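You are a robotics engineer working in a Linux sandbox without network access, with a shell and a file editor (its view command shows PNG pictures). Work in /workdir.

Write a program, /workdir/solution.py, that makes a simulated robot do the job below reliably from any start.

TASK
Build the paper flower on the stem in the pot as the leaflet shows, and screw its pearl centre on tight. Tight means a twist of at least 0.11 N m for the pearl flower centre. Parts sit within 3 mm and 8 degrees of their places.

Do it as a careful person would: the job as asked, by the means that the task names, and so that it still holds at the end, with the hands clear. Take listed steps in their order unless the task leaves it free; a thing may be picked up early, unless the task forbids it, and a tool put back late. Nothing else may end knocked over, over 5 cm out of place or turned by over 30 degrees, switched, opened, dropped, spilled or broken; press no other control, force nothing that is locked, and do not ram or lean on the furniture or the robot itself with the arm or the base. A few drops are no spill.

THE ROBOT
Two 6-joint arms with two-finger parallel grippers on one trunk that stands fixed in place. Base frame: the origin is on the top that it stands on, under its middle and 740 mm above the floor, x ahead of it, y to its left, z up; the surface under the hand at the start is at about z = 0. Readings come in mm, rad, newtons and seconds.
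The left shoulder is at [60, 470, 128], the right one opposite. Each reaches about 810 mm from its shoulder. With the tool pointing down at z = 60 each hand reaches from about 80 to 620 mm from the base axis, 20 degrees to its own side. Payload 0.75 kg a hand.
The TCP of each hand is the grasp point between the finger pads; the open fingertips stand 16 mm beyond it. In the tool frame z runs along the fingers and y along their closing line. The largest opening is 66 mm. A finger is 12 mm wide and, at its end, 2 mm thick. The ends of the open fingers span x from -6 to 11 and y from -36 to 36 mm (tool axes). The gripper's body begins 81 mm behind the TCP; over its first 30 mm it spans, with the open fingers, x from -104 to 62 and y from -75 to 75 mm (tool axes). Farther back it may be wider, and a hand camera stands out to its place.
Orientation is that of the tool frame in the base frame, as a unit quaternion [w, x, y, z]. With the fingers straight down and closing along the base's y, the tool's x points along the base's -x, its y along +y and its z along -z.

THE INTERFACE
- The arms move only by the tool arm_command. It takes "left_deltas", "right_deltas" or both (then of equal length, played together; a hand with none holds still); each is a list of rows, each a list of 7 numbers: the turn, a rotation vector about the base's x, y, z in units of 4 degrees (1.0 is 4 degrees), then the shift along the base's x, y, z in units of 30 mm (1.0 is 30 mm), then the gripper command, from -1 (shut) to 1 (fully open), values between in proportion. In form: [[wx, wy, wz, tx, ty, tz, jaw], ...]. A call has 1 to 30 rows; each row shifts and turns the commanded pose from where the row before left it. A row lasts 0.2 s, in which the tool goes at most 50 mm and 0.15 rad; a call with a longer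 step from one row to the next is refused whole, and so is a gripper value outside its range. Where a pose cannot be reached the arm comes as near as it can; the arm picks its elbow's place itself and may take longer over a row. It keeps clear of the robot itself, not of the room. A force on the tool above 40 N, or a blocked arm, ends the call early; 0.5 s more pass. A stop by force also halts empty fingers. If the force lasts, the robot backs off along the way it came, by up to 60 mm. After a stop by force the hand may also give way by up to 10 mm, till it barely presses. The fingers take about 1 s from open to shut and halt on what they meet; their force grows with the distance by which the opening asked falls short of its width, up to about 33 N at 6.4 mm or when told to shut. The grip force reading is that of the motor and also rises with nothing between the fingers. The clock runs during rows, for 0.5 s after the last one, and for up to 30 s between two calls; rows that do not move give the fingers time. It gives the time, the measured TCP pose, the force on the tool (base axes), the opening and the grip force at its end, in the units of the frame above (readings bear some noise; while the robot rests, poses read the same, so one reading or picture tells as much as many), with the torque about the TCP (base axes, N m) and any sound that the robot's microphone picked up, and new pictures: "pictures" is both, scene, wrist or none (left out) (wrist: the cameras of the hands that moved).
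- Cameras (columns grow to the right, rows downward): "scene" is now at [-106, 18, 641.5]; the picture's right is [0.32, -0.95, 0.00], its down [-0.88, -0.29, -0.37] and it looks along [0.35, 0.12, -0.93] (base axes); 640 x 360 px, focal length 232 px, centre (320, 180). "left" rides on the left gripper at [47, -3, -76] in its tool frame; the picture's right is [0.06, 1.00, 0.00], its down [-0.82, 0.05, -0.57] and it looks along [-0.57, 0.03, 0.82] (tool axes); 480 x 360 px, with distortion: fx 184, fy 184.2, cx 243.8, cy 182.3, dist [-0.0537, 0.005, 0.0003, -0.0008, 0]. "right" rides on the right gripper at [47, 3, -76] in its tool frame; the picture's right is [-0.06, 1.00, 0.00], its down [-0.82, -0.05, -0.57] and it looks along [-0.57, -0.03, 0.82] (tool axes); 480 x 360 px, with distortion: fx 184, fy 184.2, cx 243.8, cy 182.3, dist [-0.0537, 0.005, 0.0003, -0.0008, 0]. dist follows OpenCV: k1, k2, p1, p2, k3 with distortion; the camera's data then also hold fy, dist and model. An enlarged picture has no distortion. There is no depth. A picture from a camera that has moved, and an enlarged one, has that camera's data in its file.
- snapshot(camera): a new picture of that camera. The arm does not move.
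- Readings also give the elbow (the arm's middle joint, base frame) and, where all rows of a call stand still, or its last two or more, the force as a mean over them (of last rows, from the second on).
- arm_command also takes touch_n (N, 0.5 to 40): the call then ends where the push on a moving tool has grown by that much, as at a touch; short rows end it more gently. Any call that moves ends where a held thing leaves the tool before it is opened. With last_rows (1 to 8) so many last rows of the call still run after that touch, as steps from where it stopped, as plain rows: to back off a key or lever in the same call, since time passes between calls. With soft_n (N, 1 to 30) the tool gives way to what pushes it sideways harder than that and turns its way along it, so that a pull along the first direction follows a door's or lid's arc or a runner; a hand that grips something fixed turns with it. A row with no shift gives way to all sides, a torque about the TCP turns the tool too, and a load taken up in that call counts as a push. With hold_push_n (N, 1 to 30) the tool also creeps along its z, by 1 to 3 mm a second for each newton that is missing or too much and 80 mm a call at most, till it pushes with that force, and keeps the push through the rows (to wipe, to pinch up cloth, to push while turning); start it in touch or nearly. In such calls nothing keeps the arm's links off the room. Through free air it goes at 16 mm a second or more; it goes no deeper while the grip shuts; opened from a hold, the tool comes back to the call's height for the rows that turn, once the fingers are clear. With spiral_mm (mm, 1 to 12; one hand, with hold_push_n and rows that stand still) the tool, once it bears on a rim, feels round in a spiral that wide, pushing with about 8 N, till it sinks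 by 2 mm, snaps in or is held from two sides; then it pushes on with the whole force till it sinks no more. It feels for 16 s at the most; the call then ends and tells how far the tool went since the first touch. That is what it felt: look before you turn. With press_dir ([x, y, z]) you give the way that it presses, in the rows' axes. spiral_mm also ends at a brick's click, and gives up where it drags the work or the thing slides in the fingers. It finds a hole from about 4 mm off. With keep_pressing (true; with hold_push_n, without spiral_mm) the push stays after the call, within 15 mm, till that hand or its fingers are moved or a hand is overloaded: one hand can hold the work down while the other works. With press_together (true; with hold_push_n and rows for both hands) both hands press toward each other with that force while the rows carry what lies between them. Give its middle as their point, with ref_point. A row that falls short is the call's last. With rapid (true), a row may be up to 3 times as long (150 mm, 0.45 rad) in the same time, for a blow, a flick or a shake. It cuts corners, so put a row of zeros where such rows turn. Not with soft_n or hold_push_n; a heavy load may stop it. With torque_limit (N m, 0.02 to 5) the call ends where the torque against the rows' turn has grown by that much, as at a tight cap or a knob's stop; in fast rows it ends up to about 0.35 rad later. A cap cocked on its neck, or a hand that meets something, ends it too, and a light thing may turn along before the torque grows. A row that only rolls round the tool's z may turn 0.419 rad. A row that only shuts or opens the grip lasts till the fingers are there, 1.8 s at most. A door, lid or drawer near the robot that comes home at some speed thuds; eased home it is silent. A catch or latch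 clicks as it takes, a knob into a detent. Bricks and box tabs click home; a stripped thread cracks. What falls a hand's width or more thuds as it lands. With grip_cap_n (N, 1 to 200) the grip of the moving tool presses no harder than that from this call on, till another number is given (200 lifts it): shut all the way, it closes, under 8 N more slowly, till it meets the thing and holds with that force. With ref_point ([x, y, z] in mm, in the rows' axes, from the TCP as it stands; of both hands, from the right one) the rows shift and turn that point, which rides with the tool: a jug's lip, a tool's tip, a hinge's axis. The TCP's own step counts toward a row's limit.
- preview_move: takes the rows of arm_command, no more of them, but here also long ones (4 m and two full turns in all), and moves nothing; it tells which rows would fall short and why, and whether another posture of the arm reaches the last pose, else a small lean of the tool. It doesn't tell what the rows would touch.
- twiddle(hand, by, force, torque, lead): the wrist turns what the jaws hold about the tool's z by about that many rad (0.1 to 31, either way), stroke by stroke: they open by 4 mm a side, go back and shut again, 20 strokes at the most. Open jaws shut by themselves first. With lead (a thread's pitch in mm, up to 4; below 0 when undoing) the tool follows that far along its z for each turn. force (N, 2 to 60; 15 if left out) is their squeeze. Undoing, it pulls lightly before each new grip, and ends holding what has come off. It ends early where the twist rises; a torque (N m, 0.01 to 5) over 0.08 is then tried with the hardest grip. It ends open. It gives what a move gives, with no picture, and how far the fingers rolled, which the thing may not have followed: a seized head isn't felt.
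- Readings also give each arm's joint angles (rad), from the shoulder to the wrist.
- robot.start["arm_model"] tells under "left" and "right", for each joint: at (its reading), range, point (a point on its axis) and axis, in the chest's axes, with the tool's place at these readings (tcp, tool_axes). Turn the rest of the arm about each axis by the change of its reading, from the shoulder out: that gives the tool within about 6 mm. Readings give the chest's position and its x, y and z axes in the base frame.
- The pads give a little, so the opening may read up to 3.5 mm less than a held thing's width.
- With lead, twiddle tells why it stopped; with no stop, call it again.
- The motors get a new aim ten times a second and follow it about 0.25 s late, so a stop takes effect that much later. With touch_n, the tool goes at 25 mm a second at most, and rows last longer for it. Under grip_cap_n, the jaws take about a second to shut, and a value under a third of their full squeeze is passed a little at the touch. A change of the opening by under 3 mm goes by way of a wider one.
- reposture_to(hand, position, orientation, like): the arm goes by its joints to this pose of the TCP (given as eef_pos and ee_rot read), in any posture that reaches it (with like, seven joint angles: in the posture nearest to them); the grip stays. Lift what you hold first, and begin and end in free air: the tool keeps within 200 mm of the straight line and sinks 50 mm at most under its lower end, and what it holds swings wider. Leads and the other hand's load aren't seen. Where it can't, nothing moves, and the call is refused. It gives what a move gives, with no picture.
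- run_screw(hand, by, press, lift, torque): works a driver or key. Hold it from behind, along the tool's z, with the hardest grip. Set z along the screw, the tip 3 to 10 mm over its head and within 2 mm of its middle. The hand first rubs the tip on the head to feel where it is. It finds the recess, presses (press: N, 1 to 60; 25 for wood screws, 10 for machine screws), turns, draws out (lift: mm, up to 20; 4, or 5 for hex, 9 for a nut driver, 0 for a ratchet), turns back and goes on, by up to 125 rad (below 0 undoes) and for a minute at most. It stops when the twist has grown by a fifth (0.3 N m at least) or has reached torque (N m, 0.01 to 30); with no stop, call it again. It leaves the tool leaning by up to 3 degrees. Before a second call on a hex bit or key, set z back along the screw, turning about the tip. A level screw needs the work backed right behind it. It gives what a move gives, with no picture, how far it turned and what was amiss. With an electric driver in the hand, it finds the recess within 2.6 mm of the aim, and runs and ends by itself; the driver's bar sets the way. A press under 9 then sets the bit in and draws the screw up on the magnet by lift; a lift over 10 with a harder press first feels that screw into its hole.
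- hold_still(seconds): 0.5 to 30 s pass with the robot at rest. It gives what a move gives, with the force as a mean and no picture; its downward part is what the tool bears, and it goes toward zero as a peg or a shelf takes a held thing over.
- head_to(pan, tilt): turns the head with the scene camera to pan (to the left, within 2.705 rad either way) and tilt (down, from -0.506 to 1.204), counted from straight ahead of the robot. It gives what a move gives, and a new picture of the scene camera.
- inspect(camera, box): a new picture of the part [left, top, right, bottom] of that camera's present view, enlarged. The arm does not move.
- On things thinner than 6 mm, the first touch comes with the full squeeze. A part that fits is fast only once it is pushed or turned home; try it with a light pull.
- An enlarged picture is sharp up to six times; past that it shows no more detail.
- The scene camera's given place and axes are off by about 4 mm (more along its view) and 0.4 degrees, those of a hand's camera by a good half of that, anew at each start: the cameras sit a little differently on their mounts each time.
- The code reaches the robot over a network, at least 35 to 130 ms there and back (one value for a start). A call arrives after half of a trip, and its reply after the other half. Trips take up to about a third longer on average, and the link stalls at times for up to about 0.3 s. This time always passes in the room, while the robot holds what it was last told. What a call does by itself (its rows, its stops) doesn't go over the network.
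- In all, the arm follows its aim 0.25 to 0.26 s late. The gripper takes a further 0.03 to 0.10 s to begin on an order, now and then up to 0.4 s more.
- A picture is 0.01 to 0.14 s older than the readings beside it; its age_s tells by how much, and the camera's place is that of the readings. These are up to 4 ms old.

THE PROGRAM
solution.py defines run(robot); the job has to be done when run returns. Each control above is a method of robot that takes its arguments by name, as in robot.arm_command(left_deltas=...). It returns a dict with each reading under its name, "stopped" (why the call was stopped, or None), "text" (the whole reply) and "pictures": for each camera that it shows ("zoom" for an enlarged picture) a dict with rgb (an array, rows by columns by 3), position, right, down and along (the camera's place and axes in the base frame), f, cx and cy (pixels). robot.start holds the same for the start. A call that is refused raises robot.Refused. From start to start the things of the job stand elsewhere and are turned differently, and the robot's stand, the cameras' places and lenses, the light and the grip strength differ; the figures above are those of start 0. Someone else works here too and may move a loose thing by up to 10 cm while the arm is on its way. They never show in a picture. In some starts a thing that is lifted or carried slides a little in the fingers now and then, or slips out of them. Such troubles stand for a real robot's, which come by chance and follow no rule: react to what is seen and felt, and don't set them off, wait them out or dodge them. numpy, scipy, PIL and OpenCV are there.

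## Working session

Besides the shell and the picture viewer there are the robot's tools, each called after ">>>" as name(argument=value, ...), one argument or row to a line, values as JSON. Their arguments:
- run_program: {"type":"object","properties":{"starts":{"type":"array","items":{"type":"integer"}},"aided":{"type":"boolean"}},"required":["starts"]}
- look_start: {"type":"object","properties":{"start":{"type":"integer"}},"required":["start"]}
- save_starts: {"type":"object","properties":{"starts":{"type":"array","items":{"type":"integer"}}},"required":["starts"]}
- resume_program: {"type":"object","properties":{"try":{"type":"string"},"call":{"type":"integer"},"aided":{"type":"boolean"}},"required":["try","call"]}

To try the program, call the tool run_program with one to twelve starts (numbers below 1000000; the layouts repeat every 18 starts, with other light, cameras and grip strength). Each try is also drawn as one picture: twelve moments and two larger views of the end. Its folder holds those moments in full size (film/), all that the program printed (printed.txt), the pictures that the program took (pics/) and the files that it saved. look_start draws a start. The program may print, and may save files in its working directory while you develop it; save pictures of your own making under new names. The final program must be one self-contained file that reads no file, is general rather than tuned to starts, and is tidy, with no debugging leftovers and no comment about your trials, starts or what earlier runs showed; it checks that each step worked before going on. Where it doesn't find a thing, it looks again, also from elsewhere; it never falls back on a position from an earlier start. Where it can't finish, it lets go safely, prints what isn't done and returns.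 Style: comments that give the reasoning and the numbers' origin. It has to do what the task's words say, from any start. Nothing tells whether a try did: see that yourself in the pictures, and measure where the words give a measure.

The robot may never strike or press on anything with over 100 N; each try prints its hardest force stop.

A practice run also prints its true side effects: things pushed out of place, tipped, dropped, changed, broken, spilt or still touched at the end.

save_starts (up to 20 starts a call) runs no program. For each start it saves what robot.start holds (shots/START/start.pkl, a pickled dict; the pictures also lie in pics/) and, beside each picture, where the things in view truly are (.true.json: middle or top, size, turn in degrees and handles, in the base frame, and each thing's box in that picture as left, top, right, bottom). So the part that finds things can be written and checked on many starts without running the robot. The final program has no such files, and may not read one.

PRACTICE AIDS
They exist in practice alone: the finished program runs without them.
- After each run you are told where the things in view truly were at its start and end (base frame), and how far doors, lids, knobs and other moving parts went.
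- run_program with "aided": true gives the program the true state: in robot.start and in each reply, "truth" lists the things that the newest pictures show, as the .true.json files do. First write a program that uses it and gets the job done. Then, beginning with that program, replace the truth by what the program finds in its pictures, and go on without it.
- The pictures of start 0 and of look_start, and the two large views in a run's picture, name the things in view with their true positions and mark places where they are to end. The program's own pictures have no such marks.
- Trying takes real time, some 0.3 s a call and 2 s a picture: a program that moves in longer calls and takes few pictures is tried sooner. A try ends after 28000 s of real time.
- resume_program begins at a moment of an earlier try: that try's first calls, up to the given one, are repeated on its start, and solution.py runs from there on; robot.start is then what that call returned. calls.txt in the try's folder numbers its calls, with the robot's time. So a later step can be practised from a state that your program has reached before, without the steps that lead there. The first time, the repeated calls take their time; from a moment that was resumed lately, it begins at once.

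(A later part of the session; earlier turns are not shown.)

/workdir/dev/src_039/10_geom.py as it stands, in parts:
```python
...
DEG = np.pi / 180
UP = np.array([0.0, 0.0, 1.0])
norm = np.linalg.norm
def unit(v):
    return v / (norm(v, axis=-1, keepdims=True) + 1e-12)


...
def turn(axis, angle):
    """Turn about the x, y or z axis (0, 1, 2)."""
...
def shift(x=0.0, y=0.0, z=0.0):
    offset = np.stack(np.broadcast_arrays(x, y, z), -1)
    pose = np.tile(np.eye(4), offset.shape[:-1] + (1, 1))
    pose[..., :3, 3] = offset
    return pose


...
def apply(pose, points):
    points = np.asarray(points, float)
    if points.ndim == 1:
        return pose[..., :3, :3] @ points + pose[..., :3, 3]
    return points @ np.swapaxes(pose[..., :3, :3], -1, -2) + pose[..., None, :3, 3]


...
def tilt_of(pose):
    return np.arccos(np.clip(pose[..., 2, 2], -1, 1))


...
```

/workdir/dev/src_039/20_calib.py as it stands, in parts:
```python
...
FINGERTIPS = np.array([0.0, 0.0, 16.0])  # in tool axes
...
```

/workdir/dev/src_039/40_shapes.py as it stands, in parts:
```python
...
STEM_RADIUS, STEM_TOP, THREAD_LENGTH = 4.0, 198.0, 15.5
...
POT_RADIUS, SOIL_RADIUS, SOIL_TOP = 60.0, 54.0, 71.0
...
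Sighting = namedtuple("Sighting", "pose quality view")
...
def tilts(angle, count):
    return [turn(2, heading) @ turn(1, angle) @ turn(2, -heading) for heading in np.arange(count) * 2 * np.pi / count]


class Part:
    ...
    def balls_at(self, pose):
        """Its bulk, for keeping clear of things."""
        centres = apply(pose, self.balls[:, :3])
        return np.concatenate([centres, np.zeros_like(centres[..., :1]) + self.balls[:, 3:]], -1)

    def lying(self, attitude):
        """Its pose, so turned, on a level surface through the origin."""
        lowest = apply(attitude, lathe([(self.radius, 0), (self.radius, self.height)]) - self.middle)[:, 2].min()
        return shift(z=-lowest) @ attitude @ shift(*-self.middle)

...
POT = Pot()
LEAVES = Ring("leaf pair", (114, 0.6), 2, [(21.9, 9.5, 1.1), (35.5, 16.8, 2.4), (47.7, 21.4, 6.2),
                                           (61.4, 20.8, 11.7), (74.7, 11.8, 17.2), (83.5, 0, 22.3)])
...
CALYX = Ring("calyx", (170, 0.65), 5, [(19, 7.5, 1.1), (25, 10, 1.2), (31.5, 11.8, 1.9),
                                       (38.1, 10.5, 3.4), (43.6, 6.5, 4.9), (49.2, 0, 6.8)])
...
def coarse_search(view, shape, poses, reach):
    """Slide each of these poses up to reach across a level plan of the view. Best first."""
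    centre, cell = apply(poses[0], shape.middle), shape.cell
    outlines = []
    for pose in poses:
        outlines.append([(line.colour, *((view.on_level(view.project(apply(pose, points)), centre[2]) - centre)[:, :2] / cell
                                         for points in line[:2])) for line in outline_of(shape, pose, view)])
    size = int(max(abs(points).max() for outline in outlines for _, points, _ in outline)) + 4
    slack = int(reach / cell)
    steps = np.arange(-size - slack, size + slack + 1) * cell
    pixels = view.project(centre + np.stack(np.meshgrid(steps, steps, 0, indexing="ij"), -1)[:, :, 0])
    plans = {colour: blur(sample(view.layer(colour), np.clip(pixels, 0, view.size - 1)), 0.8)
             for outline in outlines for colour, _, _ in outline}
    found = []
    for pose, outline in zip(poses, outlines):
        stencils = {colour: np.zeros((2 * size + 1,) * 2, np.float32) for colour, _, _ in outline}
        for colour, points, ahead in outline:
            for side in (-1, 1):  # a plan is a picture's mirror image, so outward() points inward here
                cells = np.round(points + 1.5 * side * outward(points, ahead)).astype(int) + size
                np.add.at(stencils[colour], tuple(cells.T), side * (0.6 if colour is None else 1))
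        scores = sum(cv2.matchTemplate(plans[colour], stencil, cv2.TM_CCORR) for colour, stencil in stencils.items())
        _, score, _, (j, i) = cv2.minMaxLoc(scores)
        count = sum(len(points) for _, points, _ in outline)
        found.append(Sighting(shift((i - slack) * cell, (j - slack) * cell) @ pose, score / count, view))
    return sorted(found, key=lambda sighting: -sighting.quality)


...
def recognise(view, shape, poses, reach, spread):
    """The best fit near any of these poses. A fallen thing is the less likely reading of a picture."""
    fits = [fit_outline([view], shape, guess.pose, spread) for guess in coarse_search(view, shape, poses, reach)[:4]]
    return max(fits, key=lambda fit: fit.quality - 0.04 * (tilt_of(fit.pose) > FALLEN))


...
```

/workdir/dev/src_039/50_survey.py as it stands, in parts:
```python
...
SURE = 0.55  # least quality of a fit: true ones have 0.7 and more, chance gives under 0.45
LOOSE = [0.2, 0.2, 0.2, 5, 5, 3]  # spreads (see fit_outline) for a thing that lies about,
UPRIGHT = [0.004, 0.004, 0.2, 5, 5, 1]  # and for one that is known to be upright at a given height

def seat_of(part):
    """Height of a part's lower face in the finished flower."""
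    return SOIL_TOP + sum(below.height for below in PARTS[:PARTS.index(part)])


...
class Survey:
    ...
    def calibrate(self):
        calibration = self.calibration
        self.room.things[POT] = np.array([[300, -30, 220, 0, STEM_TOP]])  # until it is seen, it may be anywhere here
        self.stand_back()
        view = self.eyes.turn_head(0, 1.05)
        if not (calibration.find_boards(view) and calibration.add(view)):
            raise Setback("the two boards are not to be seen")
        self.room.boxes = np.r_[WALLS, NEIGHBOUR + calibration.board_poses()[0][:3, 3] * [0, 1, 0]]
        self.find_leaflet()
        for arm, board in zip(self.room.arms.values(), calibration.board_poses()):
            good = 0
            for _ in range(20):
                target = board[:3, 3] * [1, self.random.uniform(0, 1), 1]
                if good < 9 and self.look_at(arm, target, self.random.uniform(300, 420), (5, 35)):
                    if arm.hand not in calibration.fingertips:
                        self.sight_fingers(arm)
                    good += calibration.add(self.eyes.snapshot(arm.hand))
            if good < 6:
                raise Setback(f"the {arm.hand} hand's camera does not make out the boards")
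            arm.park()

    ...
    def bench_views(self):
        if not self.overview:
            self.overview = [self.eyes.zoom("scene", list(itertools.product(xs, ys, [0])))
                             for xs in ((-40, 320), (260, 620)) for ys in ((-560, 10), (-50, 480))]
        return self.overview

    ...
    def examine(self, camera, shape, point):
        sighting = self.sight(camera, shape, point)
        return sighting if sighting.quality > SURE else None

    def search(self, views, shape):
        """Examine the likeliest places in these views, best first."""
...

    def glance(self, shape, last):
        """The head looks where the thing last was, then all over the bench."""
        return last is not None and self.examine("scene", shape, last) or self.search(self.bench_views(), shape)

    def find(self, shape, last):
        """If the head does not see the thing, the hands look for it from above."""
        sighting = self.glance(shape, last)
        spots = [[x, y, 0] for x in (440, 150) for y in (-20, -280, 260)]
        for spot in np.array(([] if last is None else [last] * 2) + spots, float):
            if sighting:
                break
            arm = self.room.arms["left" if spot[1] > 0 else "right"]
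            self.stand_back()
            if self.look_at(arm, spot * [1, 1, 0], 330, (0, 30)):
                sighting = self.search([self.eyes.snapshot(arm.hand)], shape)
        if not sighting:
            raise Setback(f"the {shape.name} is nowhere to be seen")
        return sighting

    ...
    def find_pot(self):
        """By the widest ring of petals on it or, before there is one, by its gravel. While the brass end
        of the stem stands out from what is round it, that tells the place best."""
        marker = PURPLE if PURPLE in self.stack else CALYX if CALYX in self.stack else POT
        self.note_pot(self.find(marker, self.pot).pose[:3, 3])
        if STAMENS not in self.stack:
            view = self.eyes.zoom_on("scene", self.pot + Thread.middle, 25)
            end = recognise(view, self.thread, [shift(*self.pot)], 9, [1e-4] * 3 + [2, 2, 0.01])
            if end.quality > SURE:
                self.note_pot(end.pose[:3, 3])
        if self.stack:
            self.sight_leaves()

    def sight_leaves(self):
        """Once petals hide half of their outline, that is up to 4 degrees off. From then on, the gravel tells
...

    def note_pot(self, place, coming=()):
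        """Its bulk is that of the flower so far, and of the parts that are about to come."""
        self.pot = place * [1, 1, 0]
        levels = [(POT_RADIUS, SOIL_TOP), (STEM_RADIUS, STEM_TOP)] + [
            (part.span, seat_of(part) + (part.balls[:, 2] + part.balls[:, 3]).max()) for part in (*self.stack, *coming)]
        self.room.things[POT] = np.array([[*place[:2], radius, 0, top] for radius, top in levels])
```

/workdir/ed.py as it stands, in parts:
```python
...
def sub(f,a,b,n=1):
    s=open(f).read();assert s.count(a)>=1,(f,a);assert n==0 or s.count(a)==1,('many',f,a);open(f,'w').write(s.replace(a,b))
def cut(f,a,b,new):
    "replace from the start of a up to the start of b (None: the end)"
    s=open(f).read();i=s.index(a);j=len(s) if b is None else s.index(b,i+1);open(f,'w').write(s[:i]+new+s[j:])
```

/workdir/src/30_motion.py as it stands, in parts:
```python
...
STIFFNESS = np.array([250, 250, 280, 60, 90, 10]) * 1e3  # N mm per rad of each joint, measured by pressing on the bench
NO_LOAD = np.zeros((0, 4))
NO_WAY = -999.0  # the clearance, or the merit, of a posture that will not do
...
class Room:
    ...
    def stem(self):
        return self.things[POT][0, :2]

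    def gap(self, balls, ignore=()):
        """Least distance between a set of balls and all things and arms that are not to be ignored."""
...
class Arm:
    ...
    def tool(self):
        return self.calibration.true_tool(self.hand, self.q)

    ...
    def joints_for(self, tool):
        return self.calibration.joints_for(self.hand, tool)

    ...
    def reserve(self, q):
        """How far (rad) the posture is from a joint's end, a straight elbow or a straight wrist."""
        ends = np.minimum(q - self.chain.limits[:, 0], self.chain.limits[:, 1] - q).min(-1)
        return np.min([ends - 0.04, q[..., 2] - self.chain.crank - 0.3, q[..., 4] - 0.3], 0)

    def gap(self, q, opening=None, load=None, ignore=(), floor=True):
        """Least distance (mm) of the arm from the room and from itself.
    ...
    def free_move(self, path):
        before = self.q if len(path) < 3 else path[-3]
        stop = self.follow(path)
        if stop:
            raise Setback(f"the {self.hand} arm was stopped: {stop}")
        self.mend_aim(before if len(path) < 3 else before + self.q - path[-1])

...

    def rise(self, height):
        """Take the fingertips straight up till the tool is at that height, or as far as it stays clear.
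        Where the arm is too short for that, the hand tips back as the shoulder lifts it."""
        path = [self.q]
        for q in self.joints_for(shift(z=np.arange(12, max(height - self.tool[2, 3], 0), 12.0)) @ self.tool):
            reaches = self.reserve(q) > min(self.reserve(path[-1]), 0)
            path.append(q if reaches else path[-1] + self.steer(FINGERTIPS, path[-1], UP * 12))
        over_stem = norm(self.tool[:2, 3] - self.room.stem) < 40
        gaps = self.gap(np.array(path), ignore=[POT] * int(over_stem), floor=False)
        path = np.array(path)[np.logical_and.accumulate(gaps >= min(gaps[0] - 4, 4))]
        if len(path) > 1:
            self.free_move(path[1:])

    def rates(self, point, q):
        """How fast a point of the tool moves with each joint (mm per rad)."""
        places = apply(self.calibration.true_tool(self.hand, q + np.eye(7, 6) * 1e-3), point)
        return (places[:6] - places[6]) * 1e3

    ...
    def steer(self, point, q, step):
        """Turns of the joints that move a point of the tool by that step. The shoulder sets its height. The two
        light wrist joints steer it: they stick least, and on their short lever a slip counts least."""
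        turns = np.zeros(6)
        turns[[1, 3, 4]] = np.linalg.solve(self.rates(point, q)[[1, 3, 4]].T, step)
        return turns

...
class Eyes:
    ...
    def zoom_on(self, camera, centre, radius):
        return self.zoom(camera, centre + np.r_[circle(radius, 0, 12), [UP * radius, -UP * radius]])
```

```bash
cd /workdir && grep -n "POT\b" src/[3678]*.py | grep -v "^src/50" | cut -c1-170; cat > e_.py <<'E'
from ed import *
f='src/30_motion.py'
cut(f,'    def rise(self, height):','    def rates(','''    def way_up(self, height, aside):
        """Waypoints that lift the tool to that height, or as far as it stays clear, going aside in the first 36 mm.
        Where the arm is too short for that, the hand tips back as the shoulder lifts it."""
        lifts = np.arange(0, max(height - self.tool[2, 3], 1), 12.0)
        moves, path = np.outer(lifts, UP) + np.outer(np.minimum(lifts / 36, 1), aside), [self.q]
        for q, step in zip(self.joints_for(shift(*moves[1:].T) @ self.tool), np.diff(moves, axis=0)):
            reaches = self.reserve(q) > min(self.reserve(path[-1]), 0)
            path.append(q if reaches else path[-1] + self.steer(FINGERTIPS, path[-1], step))
        over_stem = norm(self.tool[:2, 3] - self.room.stem) < 40
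        gaps = self.gap(np.array(path), ignore=FLOWER if over_stem else (), floor=False)
        least = np.minimum(gaps[0] + lifts / 6, np.clip(gaps[0], 0, 8)) - 4  # what it touches at first, it has to leave
        return np.array(path)[np.logical_and.accumulate(gaps >= least)][1:]

    def rise(self, height):
        """Straight up if that is free, else out from under the flower."""
        away = unit(np.r_[self.tool[:2, 3] - self.room.stem, 0])
        asides = (apply(turn(2, angle), away) * distance for distance in range(0, 81, 16) for angle in (0, -0.8, 0.8))
        path = max((self.way_up(height, aside) for aside in asides), key=len)
        if len(path):
            self.free_move(path)

''')
sub(f,'''NO_LOAD = ''','''FLOWER = ("pot and stem", "leaves and petals")  # its two entries among the room's things
NO_LOAD = ''')
sub(f,'self.things[POT][0, :2]','self.things[FLOWER[0]][0, :2]')
f='src/40_shapes.py'
sub(f,'''        found.append(Sighting(shift((i - slack) * cell, (j - slack) * cell) @ pose, score / count, view))''',
'''        step = cell * (view.eye - apply(pose, shape.middle))[2] / (view.eye - centre)[2]
        found.append(Sighting(shift((i - slack) * step, (j - slack) * step) @ pose, score / count, view))''')
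f='src/50_survey.py'
sub(f,'self.room.things[POT] = np.array([[300','self.room.things[FLOWER[0]] = np.array([[300')
cut(f,'    def note_pot(',None,'''    def note_pot(self, place, coming=()):
        """Its bulk is that of the flower so far, and of the parts that are about to come."""
        self.pot = place * [1, 1, 0]
        x, y, _ = place
        bloom = []
        for part in (*self.stack, *coming):
            seat = seat_of(part)
            if part is LEAVES and self.uncovered:
                balls = part.balls_at(shift(x, y, seat) @ turn(2, self.leaf_yaw))
                bloom += [[*centre, radius, seat, z + radius] for *centre, z, radius in balls]
            else:
                bloom.append([x, y, part.span, seat, seat + (part.balls[:, 2] + part.balls[:, 3]).max()])
        pot = [[x, y, POT_RADIUS, 0, SOIL_TOP - 5], [x, y, STEM_RADIUS, 0, STEM_TOP]]  # fingers may touch the soil
        self.room.things.update(zip(FLOWER, (np.array(pot), np.reshape(bloom, (-1, 5)))))
''')
sub(f,'''        if self.stack:
            self.sight_leaves()
''','''        if self.stack:
            self.sight_leaves()
            self.note_pot(self.pot)
''')
cut(f,'    def glance(','    def find(self','''    def sight_perched(self, camera, part):
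        """A part that was dropped may have landed on the soil, on the leaves or in the topmost petals."""
        levels = [SOIL_TOP, SOIL_TOP + 14] + [seat_of(part) + z for z in (0, 14, 28) if CALYX in self.stack]
        attitudes = part.attitudes() + [lean @ attitude for lean in tilts(35 * DEG, 8) for attitude in part.attitudes()
                                        if tilt_of(attitude) == 0]
        view = self.eyes.zoom_on(camera, self.pot + UP * (levels[0] + levels[-1]) / 2, POT_RADIUS + part.span + 20)
        sightings = [recognise(view, part, [shift(*self.pot + UP * z) @ part.lying(attitude) for attitude in attitudes],
                               POT_RADIUS, PERCHED) for z in levels]
        return max(sightings, key=lambda sighting: sighting.quality)

    def glance(self, shape, last):
        """The head looks where the thing last was, then all over the bench and the flower."""
        sighting = last is not None and self.examine("scene", shape, last)
        if not sighting:
            sighting = self.search(self.bench_views(), shape)
            if shape in self.handled and shape not in self.stack:
                perched = self.sight_perched("scene", shape)
                if perched.quality > (sighting.quality if sighting else SURE):
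                    return perched
        return sighting

''')
sub(f,'''UPRIGHT = [''','''PERCHED = [0.2, 0.2, 0.2, 8, 8, 8]  # for one that lies somewhere on the flower,
UPRIGHT = [''')
E
echo
```

```text
src/30_motion.py:56:        return self.things[POT][0, :2]
src/30_motion.py:240:        gaps = self.gap(np.array(path), ignore=[POT] * int(over_stem), floor=False)
src/60_job.py:227:        return np.minimum(*(merits(arm, shift(z=z) @ tools, part, (POT, part)) for z in (HOVER, seat_of(part) + 10)))
src/60_job.py:295:            np.min([merits(arm, shift(z=z) @ tools, part, (POT,)) for z in (0, HOVER - seat_of(part))], (0, 1)), holds)],
src/70_screw.py:32:    free = ((arm.clearance(q, 2 * (PEARL.radius + EASE), NO_LOAD, (POT, *HANDS)) > 10)
src/70_screw.py:51:            merit = back + ahead - 2 * abs(lean) + min(merits(arm, shift(z=32) @ tool, PEARL, (POT,)), 0)
```

```bash
cd /workdir && ls && wc -l src/*.py dev/*.py && cat e_.py
```

```text
__pycache__
a_.py
an.py
b.sh
c3.py
c4.py
cal1.py
cal2.py
cal6.pkl
dev
e_.py
ed.py
fr.py
l.sh
lay.py
lib.py
m.png
mont.py
pics
py
r.sh
runs
shots
solution.py
src
start0
   151 src/10_geom.py
   317 src/20_calib.py
   389 src/30_motion.py
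   329 src/40_shapes.py
    98 src/45_held.py
   257 src/50_survey.py
   329 src/60_job.py
   132 src/70_screw.py
   105 src/80_job.py
    15 dev/aims.py
     7 dev/al.py
    20 dev/base0.py
     9 dev/calls.py
    18 dev/depth.py
    25 dev/drop.py
     2 dev/full.py
    44 dev/grips.py
    14 dev/hubs.py
    26 dev/kin0.py
     8 dev/landed.py
    34 dev/meas.py
    13 dev/moves.py
    14 dev/odd.py
    22 dev/offline.py
    54 dev/petals.py
    20 dev/pv.py
    21 dev/pv2.py
    17 dev/rec.py
     4 dev/res.py
    13 dev/seat.py
    21 dev/slips.py
    22 dev/t1.py
    13 dev/t10.py
    16 dev/t11.py
    12 dev/t12.py
    16 dev/t2.py
    30 dev/t3.py
    41 dev/t4.py
    38 dev/t5.py
     6 dev/t6.py
     9 dev/t7.py
    22 dev/t8.py
    20 dev/t9.py
   118 dev/trace.py
    26 dev/tri.py
    22 dev/tx.py
    13 dev/yaws.py
  2952 total
from ed import *
f='src/30_motion.py'
cut(f,'    def rise(self, height):','    def rates(','''    def way_up(self, height, aside):
        """Waypoints that lift the tool to that height, or as far as it stays clear, going aside in the first 36 mm.
        Where the arm is too short for that, the hand tips back as the shoulder lifts it."""
        lifts = np.arange(0, max(height - self.tool[2, 3], 1), 12.0)
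        moves, path = np.outer(lifts, UP) + np.outer(np.minimum(lifts / 36, 1), aside), [self.q]
        for q, step in zip(self.joints_for(shift(*moves[1:].T) @ self.tool), np.diff(moves, axis=0)):
            reaches = self.reserve(q) > min(self.reserve(path[-1]), 0)
            path.append(q if reaches else path[-1] + self.steer(FINGERTIPS, path[-1], step))
        over_stem = norm(self.tool[:2, 3] - self.room.stem) < 40
        gaps = self.gap(np.array(path), ignore=FLOWER if over_stem else (), floor=False)
        least = np.minimum(gaps[0] + lifts / 6, np.clip(gaps[0], 0, 8)) - 4  # what it touches at first, it has to leave
        return np.array(path)[np.logical_and.accumulate(gaps >= least)][1:]

    def rise(self, height):
        """Straight up if that is free, else out from under the flower."""
        away = unit(np.r_[self.tool[:2, 3] - self.room.stem, 0])
        asides = (apply(turn(2, angle), away) * distance for distance in range(0, 81, 16) for angle in (0, -0.8, 0.8))
        path = max((self.way_up(height, aside) for aside in asides), key=len)
        if len(path):
            self.free_move(path)

''')
sub(f,'''NO_LOAD = ''','''FLOWER = ("pot and stem", "leaves and petals")  # its two entries among the room's things
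NO_LOAD = ''')
sub(f,'self.things[POT][0, :2]','self.things[FLOWER[0]][0, :2]')
f='src/40_shapes.py'
sub(f,'''        found.append(Sighting(shift((i - slack) * cell, (j - slack) * cell) @ pose, score / count, view))''',
'''        step = cell * (view.eye - apply(pose, shape.middle))[2] / (view.eye - centre)[2]
        found.append(Sighting(shift((i - slack) * step, (j - slack) * step) @ pose, score / count, view))''')
f='src/50_survey.py'
sub(f,'self.room.things[POT] = np.array([[300','self.room.things[FLOWER[0]] = np.array([[300')
cut(f,'    def note_pot(',None,'''    def note_pot(self, place, coming=()):
        """Its bulk is that of the flower so far, and of the parts that are about to come."""
        self.pot = place * [1, 1, 0]
        x, y, _ = place
        bloom = []
        for part in (*self.stack, *coming):
            seat = seat_of(part)
            if part is LEAVES and self.uncovered:
                balls = part.balls_at(shift(x, y, seat) @ turn(2, self.leaf_yaw))
                bloom += [[*centre, radius, seat, z + radius] for *centre, z, radius in balls]
            else:
                bloom.append([x, y, part.span, seat, seat + (part.balls[:, 2] + part.balls[:, 3]).max()])
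        pot = [[x, y, POT_RADIUS, 0, SOIL_TOP - 5], [x, y, STEM_RADIUS, 0, STEM_TOP]]  # fingers may touch the soil
        self.room.things.update(zip(FLOWER, (np.array(pot), np.reshape(bloom, (-1, 5)))))
''')
sub(f,'''        if self.stack:
            self.sight_leaves()
''','''        if self.stack:
            self.sight_leaves()
            self.note_pot(self.pot)
''')
cut(f,'    def glance(','    def find(self','''    def sight_perched(self, camera, part):
        """A part that was dropped may have landed on the soil, on the leaves or in the topmost petals."""
        levels = [SOIL_TOP, SOIL_TOP + 14] + [seat_of(part) + z for z in (0, 14, 28) if CALYX in self.stack]
        attitudes = part.attitudes() + [lean @ attitude for lean in tilts(35 * DEG, 8) for attitude in part.attitudes()
                                        if tilt_of(attitude) == 0]
        view = self.eyes.zoom_on(camera, self.pot + UP * (levels[0] + levels[-1]) / 2, POT_RADIUS + part.span + 20)
        sightings = [recognise(view, part, [shift(*self.pot + UP * z) @ part.lying(attitude) for attitude in attitudes],
                               POT_RADIUS, PERCHED) for z in levels]
        return max(sightings, key=lambda sighting: sighting.quality)

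    def glance(self, shape, last):
        """The head looks where the thing last was, then all over the bench and the flower."""
        sighting = last is not None and self.examine("scene", shape, last)
        if not sighting:
            sighting = self.search(self.bench_views(), shape)
            if shape in self.handled and shape not in self.stack:
                perched = self.sight_perched("scene", shape)
                if perched.quality > (sighting.quality if sighting else SURE):
                    return perched
        return sighting

''')
sub(f,'''UPRIGHT = [''','''PERCHED = [0.2, 0.2, 0.2, 8, 8, 8]  # for one that lies somewhere on the flower,
UPRIGHT = [''')
```

```bash
cd /workdir && cat src/30_motion.py
```

```text
# ------------------------------------------------------------------------------------------------
# Moving the arms
# ------------------------------------------------------------------------------------------------

class Setback(Exception):
    """A step did not work. The caller looks again and retries, or gives up."""


FULL_OPENING = 66.0
EASE = 6.0  # the open fingers stand so far off a hub
# The hand without its fingers as balls (x, y, z, radius in tool axes), read off side views of it:
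# rail, camera, bracket, motor, wrist.
HAND_BALLS = np.array([[2, y, -86, 22] for y in (-60, -30, 0, 30, 60)]
                      + [[52, 0, -83, 12], [33, 0, -88, 10], [-89, 0, -116, 30], [-55, 0, -122, 22],
                         [-10, 0, -115, 30], [0, 0, -160, 38], [0, 0, -200, 40]], float)
# One finger; y counts outward from its pad.
FINGER_BALLS = np.array([[3, 1, 11, 5], [3, 4, 0, 10], [3, 9, -20, 17], [3, 14, -46, 27]], float)
STIFFNESS = np.array([250, 250, 280, 60, 90, 10]) * 1e3  # N mm per rad of each joint, measured by pressing on the bench
NO_LOAD = np.zeros((0, 4))
NO_WAY = -999.0  # the clearance, or the merit, of a posture that will not do
# What is fixed to the bench, as upright cylinders (x, y, radius, bottom, top): the foot, clamp and
# leaning pole of the head's mast, and the arms' feet with the berth that the robot itself gives them.
FIXTURES = np.array([[0, 0, 52, 0, 25], [0, 0, 40, 0, 95]]
                    + [[-0.25 * z + 10, 0, 32, z, z + 60] for z in range(60, 660, 60)]
                    + [[60, y, 104, 0, 210] for y in (-470, 470)], float)
# Boxes (low corner, high corner): the back and side walls; and, with y counted from the middle of the
# left board, the neighbour's end of the bench with its tray of shirts.
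WALLS = np.array([[[735, -999, 0], [999, 999, 999]], [[-999, -999, 0], [999, -640, 999]]], float)
NEIGHBOUR = np.array([[[195, 170, 0], [600, 999, 50]], [[205, 185, 0], [600, 999, 130]]], float)
LEAFLET_SIZE = (420, 297)  # A3
LEAFLET_STAND = shift(z=8) @ turn(1, 30 * DEG)  # its easel, seen from the middle of the lower edge


def tip_corners(opening):
    return list(itertools.product((-2, 9), (-opening / 2, opening / 2), FINGERTIPS[2:]))


def box_gap(points, low, high):
    beyond = np.maximum(low - points, points - high)
    return norm(np.maximum(beyond, 0), axis=-1) + np.minimum(beyond.max(-1), 0)


class Room:
    """What the arms have to keep clear of."""

    def __init__(self):
        self.boxes = WALLS
        self.leaflet = None
        self.things = {}  # upright cylinders for each thing
        self.arms = {}

    @property
    def stem(self):
        return self.things[POT][0, :2]

    def gap(self, balls, ignore=()):
        """Least distance between a set of balls and all things and arms that are not to be ignored."""
        points = balls[..., :3]
        gap = np.min([box_gap(points, *box) for box in self.boxes], 0)
        if self.leaflet is not None:
            half, height = LEAFLET_SIZE[0] / 2, LEAFLET_SIZE[1]
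            gap = np.minimum(gap, box_gap(apply(inverse(self.leaflet), points), [0, -half, -8], [200, half, height]))
        for x, y, radius, bottom, top in np.concatenate(
                [FIXTURES] + [shape for thing, shape in self.things.items() if thing not in ignore]):
            aside = np.hypot(points[..., 0] - x, points[..., 1] - y) - radius
            above = np.maximum(points[..., 2] - top, bottom - points[..., 2])
            gap = np.minimum(gap, np.where((aside > 0) & (above > 0), np.hypot(aside, above), np.maximum(aside, above)))
        for other in self.arms.values():
            if other.hand not in ignore:
                for *centre, radius in other.balls(other.q, FULL_OPENING):
                    gap = np.minimum(gap, norm(points - centre, axis=-1) - radius - 10)
        return (gap - balls[..., 3]).min(-1)


class Arm:
    """One arm, steered by its joints so that their friction can be allowed for."""

    def __init__(self, robot, hand, calibration, room):
        self.robot, self.hand, self.calibration, self.room = robot, hand, calibration, room
        self.chain = calibration.chains[hand]
        self.side = np.sign(self.chain.shoulder[1])
        self.opening = FULL_OPENING  # as last ordered
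        self.held, self.hold = None, None  # the part in the fingers, and its pose in tool axes
        self.mishaps = []  # postures in which something has gone wrong
        self.berth = 121.0  # the robot refuses to aim a fingertip within 118 mm of the middle of the arm's foot
        self.note(robot.start)
        self.aim = self.q - np.mean(self.dead_band(self.q), 0)  # where the motors are taken to be aiming
        self.aim_weight = 2  # how many moves' worth of evidence there is for that
        room.arms[hand] = self

    def note(self, reply):
        self.q = read_joints(self.hand, reply)
        self.width = reply[self.hand + "_gripper_width"]
        self.roll_torque = -self.chain.forward(self.q)[:3, 2] @ reply[self.hand + "_wrist_torque"]  # of the last joint

    @property
    def tool(self):
        return self.calibration.true_tool(self.hand, self.q)

    @property
    def load(self):
        """Balls of what is held, in tool axes."""
        return self.held.balls_at(self.hold) if self.held else NO_LOAD

    def joints_for(self, tool):
        return self.calibration.joints_for(self.hand, tool)

    def dead_band(self, q):
        """Reading minus aim of each joint after turning up, and after turning down (measured by
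        stepping each to and fro). In between, friction holds the joint."""
        low = np.zeros(np.shape(q)) + [-3.3, -5.3, -5.4, -3.3, -2.7, -3.7]
        high = np.zeros(np.shape(q)) + [2.8, 14.1, 5.5, 3.3, 5.7, 3.7]
        low[..., 1:3] += [28, 7] * self.chain.levers(q)  # sag and friction grow with the load
        high[..., 1:3] += [85, 25] * self.chain.levers(q)
        return low / 1000, high / 1000

    def balls(self, q, opening, load=None):
        """Fingers, hand, forearm, upper arm and load as balls in the base frame."""
        fingers = (FINGER_BALLS + [0, opening / 2, 0, 0])[:, None] * [[1, 1, 1, 1], [1, -1, 1, 1]]
        local = np.concatenate([fingers.reshape(-1, 4), HAND_BALLS, self.load if load is None else load])
        elbow, wrist, _ = self.chain.links(q)
        links = [wrist + (elbow - wrist) * share for share in (0.15, 0.3, 0.5, 0.75, 1)] + [self.chain.corner(q)]
        centres = np.concatenate([np.stack(links, -2),
                                  apply(self.calibration.true_tool(self.hand, q), local[:, :3])], -2)
        radii = np.broadcast_to(np.r_[36, 34, 30, 34, 42, 42, local[:, 3]], centres.shape[:-1])
        return np.concatenate([centres, radii[..., None]], -1)

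    def way_out(self, tool, opening):
        """The shift that this pose needs for the fingertips, where the motors take them to be, to keep their berth."""
        tips = (apply(self.chain.forward(self.joints_for(tool)), tip_corners(opening)) - self.chain.shoulder) * [1, 1, 0]
        return unit(tips.mean(-2)) * np.maximum(self.berth - norm(tips, axis=-1).min(-1, keepdims=True), 0)

    def reserve(self, q):
        """How far (rad) the posture is from a joint's end, a straight elbow or a straight wrist."""
        ends = np.minimum(q - self.chain.limits[:, 0], self.chain.limits[:, 1] - q).min(-1)
        return np.min([ends - 0.04, q[..., 2] - self.chain.crank - 0.3, q[..., 4] - 0.3], 0)

    def gap(self, q, opening=None, load=None, ignore=(), floor=True):
        """Least distance (mm) of the arm from the room and from itself.
        Without floor, the fingertips and the load may come down to the bench."""
        balls = self.balls(q, max(self.opening, self.width) if opening is None else opening, load)
        body = balls[..., 10:14 + len(HAND_BALLS), :]  # from the fingers' roots to the wrist
        low = balls if floor else body
        gap = np.minimum(self.room.gap(balls, (self.hand, *ignore)), (low[..., 2] - low[..., 3]).min(-1) - BOARD_TOP)
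        for k in range(3):
            apart = norm(body[..., :-3, :3] - balls[..., k:k + 1, :3], axis=-1) - body[..., :-3, 3]
            gap = np.minimum(gap, 3 * (apart.min(-1) - balls[..., k, 3]))  # known well, so it counts threefold
        return gap

    def clearance(self, q, *conditions):
        """The same, but far below 0 for a posture that is out of reach."""
        return np.where(self.reserve(q) > 0, self.gap(q, *conditions), NO_WAY)

    def follow(self, path, leave=()):
        """Play joint waypoints, one a row. A joint that is to turn is aimed at the edge of its dead band,
        any other at the middle, where it stays put. The joints listed in leave keep their aims."""
        held, sense, aims = self.q.copy(), np.zeros(6), [self.aim]
        for q in np.clip(path, *(self.chain.limits + [0.015, -0.015]).T):
            turning = (abs(q - held) > 0.001) | ((q - held) * sense > 0)
            sense = np.where(turning, np.sign(q - held), sense)
            held = np.where(turning, q, held)
            low, high = self.dead_band(held)
            aim = held - (low + high) / 2 + sense * (high - low) / 2
            aim[list(leave)] = self.aim[list(leave)]
            aims += list(self.spaced(aims[-1], aim, 48, 0.145))
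        return self.play(aims[1:] + aims[-1:])  # the arm needs a row more to get there

    def rest(self):
        """Take the pull off all joints, so that the arm does not creep on."""
        self.follow([self.q])

    def play(self, aims):
        """Send the motors through these aims. Tells why they were stopped on the way, if they were."""
        for first in range(0, len(aims), 30):
            part = np.array([self.aim, *aims[first:first + 30]])
            poses = self.chain.forward(part)
            rows = np.c_[rotvec(poses[1:] @ inverse(poses[:-1])) / (4 * DEG), np.diff(poses[:, :3, 3], axis=0) / 30,
                         np.full(len(part) - 1, 2 * self.opening / FULL_OPENING - 1)]
            reply = self.robot.arm_command(**{self.hand + "_deltas": rows.tolist()})
            self.note(reply)
            self.aim = part[-1]
            if reply["stopped"] or "as far as the arm can" in reply["text"]:
                self.lose_aim()
                self.berth += 2 * (norm((self.tool[:3, 3] - self.chain.shoulder)[:2]) < self.berth + 30)
                return reply["stopped"] or "it cannot go that far"
        return None

    def lose_aim(self):
        """The robot has set the aim by itself, to where the arm was."""
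        self.aim, self.aim_weight = self.q - np.clip(0, *self.dead_band(self.q)), 0.3

    def mend_aim(self, before):
        """After a free move, each joint that turned shows where the motors are really aiming. Stick-slip scatters
        that by 4 mrad, so it is averaged: over few moves where the arm is nearly straight, since there
        a millimetre's drift of the aim is worth 10 mrad at the elbow."""
        low, high = self.dead_band(self.q)
        lag = self.q - self.aim
        expected = np.where(self.q - before > 0.003, low, np.where(self.q - before < -0.003, high, np.clip(lag, low, high)))
        memory = 3 if self.q[2] - self.chain.crank < 0.9 else 15
        self.aim_weight = min(self.aim_weight + 1, memory) if abs(lag - expected).max() < 0.05 else 1.3
        self.aim = self.aim + (lag - expected) / self.aim_weight

    def spaced(self, start, end, stride, angle):
        """Waypoints after start, so close that the tool moves by stride (mm) and angle at most."""
        poses = self.chain.forward(np.linspace(start, end, 9))
        need = max(norm(np.diff(poses[:, :3, 3], axis=0), axis=1).max() / stride,
                   norm(rotvec(poses[1:] @ inverse(poses[:-1])), axis=1).max() / angle, abs(end - start).max() / 8 / 0.15)
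        return np.linspace(start, end, int(need * 8) + 2)[1:]

    def free_move(self, path):
        before = self.q if len(path) < 3 else path[-3]
        stop = self.follow(path)
        if stop:
            raise Setback(f"the {self.hand} arm was stopped: {stop}")
        self.mend_aim(before if len(path) < 3 else before + self.q - path[-1])

    def line_to(self, tool, stride):
        start = self.tool
        count = int(max(norm((tool - start)[:3, 3]) / stride, norm(rotvec(tool @ inverse(start))) / 0.08)) + 1
        path = self.joints_for(np.array([between(start, tool, (k + 1) / count) for k in range(count)]))
        if self.reserve(path).min() < min(self.reserve(self.q), 0) - 0.12:
            raise Setback(f"the {self.hand} arm cannot reach that far")
        return path

    def glide(self, tool, stride=12.0):
        """Move the tool on a straight line."""
        self.free_move(self.line_to(tool, stride))
        self.rest()

    def rise(self, height):
        """Take the fingertips straight up till the tool is at that height, or as far as it stays clear.
        Where the arm is too short for that, the hand tips back as the shoulder lifts it."""
        path = [self.q]
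        for q in self.joints_for(shift(z=np.arange(12, max(height - self.tool[2, 3], 0), 12.0)) @ self.tool):
            reaches = self.reserve(q) > min(self.reserve(path[-1]), 0)
            path.append(q if reaches else path[-1] + self.steer(FINGERTIPS, path[-1], UP * 12))
        over_stem = norm(self.tool[:2, 3] - self.room.stem) < 40
        gaps = self.gap(np.array(path), ignore=[POT] * int(over_stem), floor=False)
        path = np.array(path)[np.logical_and.accumulate(gaps >= min(gaps[0] - 4, 4))]
        if len(path) > 1:
            self.free_move(path[1:])

    def rates(self, point, q):
        """How fast a point of the tool moves with each joint (mm per rad)."""
        places = apply(self.calibration.true_tool(self.hand, q + np.eye(7, 6) * 1e-3), point)
        return (places[:6] - places[6]) * 1e3

    @property
    def strain(self):
        """How far each joint's aim lies beyond what friction accounts for: it presses on something."""
        low, high = self.dead_band(self.q)
        return self.aim - np.clip(self.aim, self.q - high, self.q - low)

    def steer(self, point, q, step):
        """Turns of the joints that move a point of the tool by that step. The shoulder sets its height. The two
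        light wrist joints steer it: they stick least, and on their short lever a slip counts least."""
        turns = np.zeros(6)
        turns[[1, 3, 4]] = np.linalg.solve(self.rates(point, q)[[1, 3, 4]].T, step)
        return turns

    def nudge(self, point, step):
        """Move a point of the tool a little or, where it is held back, press that much harder."""
        turns = self.strain + self.steer(point, self.q, step)
        turns[1] *= step[2] != 0
        self.follow([self.q + turns], leave=(0, 2, 5))

    def settle(self, point, target, tolerance):
        """Bring a point of the tool over the target."""
        for _ in range(8):
            miss = (target - apply(self.tool, point)) * [1, 1, 0]
            if norm(miss) < tolerance:
                break
            self.nudge(point, 0.8 * miss)

    def feed(self, point, target, force):
        """Lower a point of the tool to the target in small steps, steering it back onto the plumb line each time:
        on a chamfer the soft wrist would swerve and jam. Gives up at about that force (N). Tells whether it got there."""
        stalls = 0
        for _ in range(40):
            miss = target - apply(self.tool, point)
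            stalled = -self.strain[1] * STIFFNESS[1] / self.rates(point, self.q)[1, 2] > force
            stalls += stalled
            if miss[2] > -0.5 or stalls > 3:
                break
            self.nudge(point, np.r_[np.clip(miss[:2], -1.5, 1.5), -0.1 if stalled else max(miss[2], -2)])
        return miss[2] > -0.5

    def route(self, goal):
        """Corners of a clear way through joint space: direct, or by one or two postures in between."""
        ends = np.array([self.q, goal])
        margins = np.minimum(self.gap(ends) - 2, 20)
        places = self.chain.forward(ends)[:, :3, 3]

        def clear(a, b):
            # 20 mm are kept, except next to an end that itself has less.
            path = np.linspace(a, b, 28, axis=-2)
            away = norm(self.chain.forward(path)[..., None, :3, 3] - places, axis=-1)
            return (self.gap(path) > np.minimum((margins + away / 6).min(-1), 20)).all(-1)

        def length(a, b):
            return norm((a - b) * [3, 3, 2, 1, 1, 0.7], axis=-1)

        if clear(*ends):
            return [goal]
        random = np.random.default_rng(0)
        vias = (self.q + (goal - self.q) * random.uniform(-0.1, 1.1, (1500, 6)) + random.uniform(0.1, 1, (1500, 1))
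                * random.normal([0, -0.4, 0, 0, 0, 0], [0.3, 0.3, 0.4, 0.3, 0.4, 0.3], (1500, 6)))
        vias = vias[self.clearance(vias) > 20]
        vias = vias[np.argsort(length(self.q, vias) + length(vias, goal))]
        firsts, seconds = [], []
        for batch in np.array_split(vias, 30):
            there, back = clear(self.q, batch), clear(batch, goal)
            if (there & back).any():
                return [batch[there & back][0], goal]
            firsts, seconds = firsts + list(batch[there][:2]), seconds + list(batch[back][:2])
            if len(firsts) > 5 and len(seconds) > 5:
                pairs = np.array(list(itertools.product(firsts[-6:], seconds[-6:])))
                pairs = pairs[clear(pairs[:, 0], pairs[:, 1])]
                if len(pairs):
                    return [*pairs[0], goal]
        raise Setback(f"no clear way for the {self.hand} arm")

    def travel(self, goal):
        """Go to a posture by a clear way."""
        for _ in range(3):
            corners = [self.q] + self.route(goal)
            path = np.concatenate([self.spaced(a, b, 35, 0.125) for a, b in zip(corners, corners[1:])])
            self.free_move(path)
            if abs(self.q - goal).max() < 0.03:
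                return
        raise Setback(f"the {self.hand} arm does not get to its goal")

    def park(self):
        """Up and out to its own side, where the arm hides nothing from the head. A load stays over the bench."""
        goal = self.chain.solve(shift(250, (300 if self.held else 480) * self.side, 300) @ turn(1, 165 * DEG))
        if abs(self.q - goal).max() > 0.1:
            self.travel(goal)

    def set_opening(self, opening):
        self.opening = opening
        rows = [[0.0] * 6 + [2 * opening / FULL_OPENING - 1]] * 2
        self.note(self.robot.arm_command(**{self.hand + "_deltas": rows}))

    def release(self):
        self.set_opening(self.held.breadth(self.hold) + 2 * EASE)
        self.held = None

    @property
    def grips(self):
        return -4.5 < self.width - self.held.breadth(self.hold) < 2.5  # the pads give by up to 3.5 mm

    def check_grip(self):
        if not self.grips:
            raise Setback(f"the {self.held.name} is not in the fingers")


class Eyes:
    """Takes pictures."""

    def __init__(self, robot, calibration, room):
        self.robot, self.calibration, self.room = robot, calibration, room
        self.wide = {camera: View(picture, camera, calibration) for camera, picture in robot.start["pictures"].items()}

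    def turn_head(self, pan, tilt):
        picture = self.robot.head_to(pan=pan, tilt=tilt)["pictures"]["scene"]
        self.wide["scene"] = View(picture, "scene", self.calibration)
        return self.wide["scene"]

    def snapshot(self, camera):
        self.wide[camera] = View(self.robot.snapshot(camera=camera)["pictures"][camera], camera, self.calibration)
        return self.wide[camera]

    def zoom(self, camera, points):
        """An enlarged picture that holds these points."""
        wide = self.wide[camera]
        if camera == "scene":
            pose = self.calibration.camera_poses([wide])[0]
        else:
            pose = self.room.arms[camera].tool @ self.calibration.mount(camera)
        pixels = np.clip(wide.project(points, pose), 0, wide.size)
        size = wide.size * np.clip((np.ptp(pixels, axis=0) / wide.size).max(), 1 / 6, 0.95)  # sharp up to six times
        corner = np.clip((pixels.min(0) + pixels.max(0) - size) / 2, 0, wide.size - size)
        box = np.round(np.r_[corner, corner + size]).astype(int).tolist()
        return View(self.robot.inspect(camera=camera, box=box)["pictures"]["zoom"], camera, self.calibration)

    def zoom_on(self, camera, centre, radius):
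        return self.zoom(camera, centre + np.r_[circle(radius, 0, 12), [UP * radius, -UP * radius]])
```

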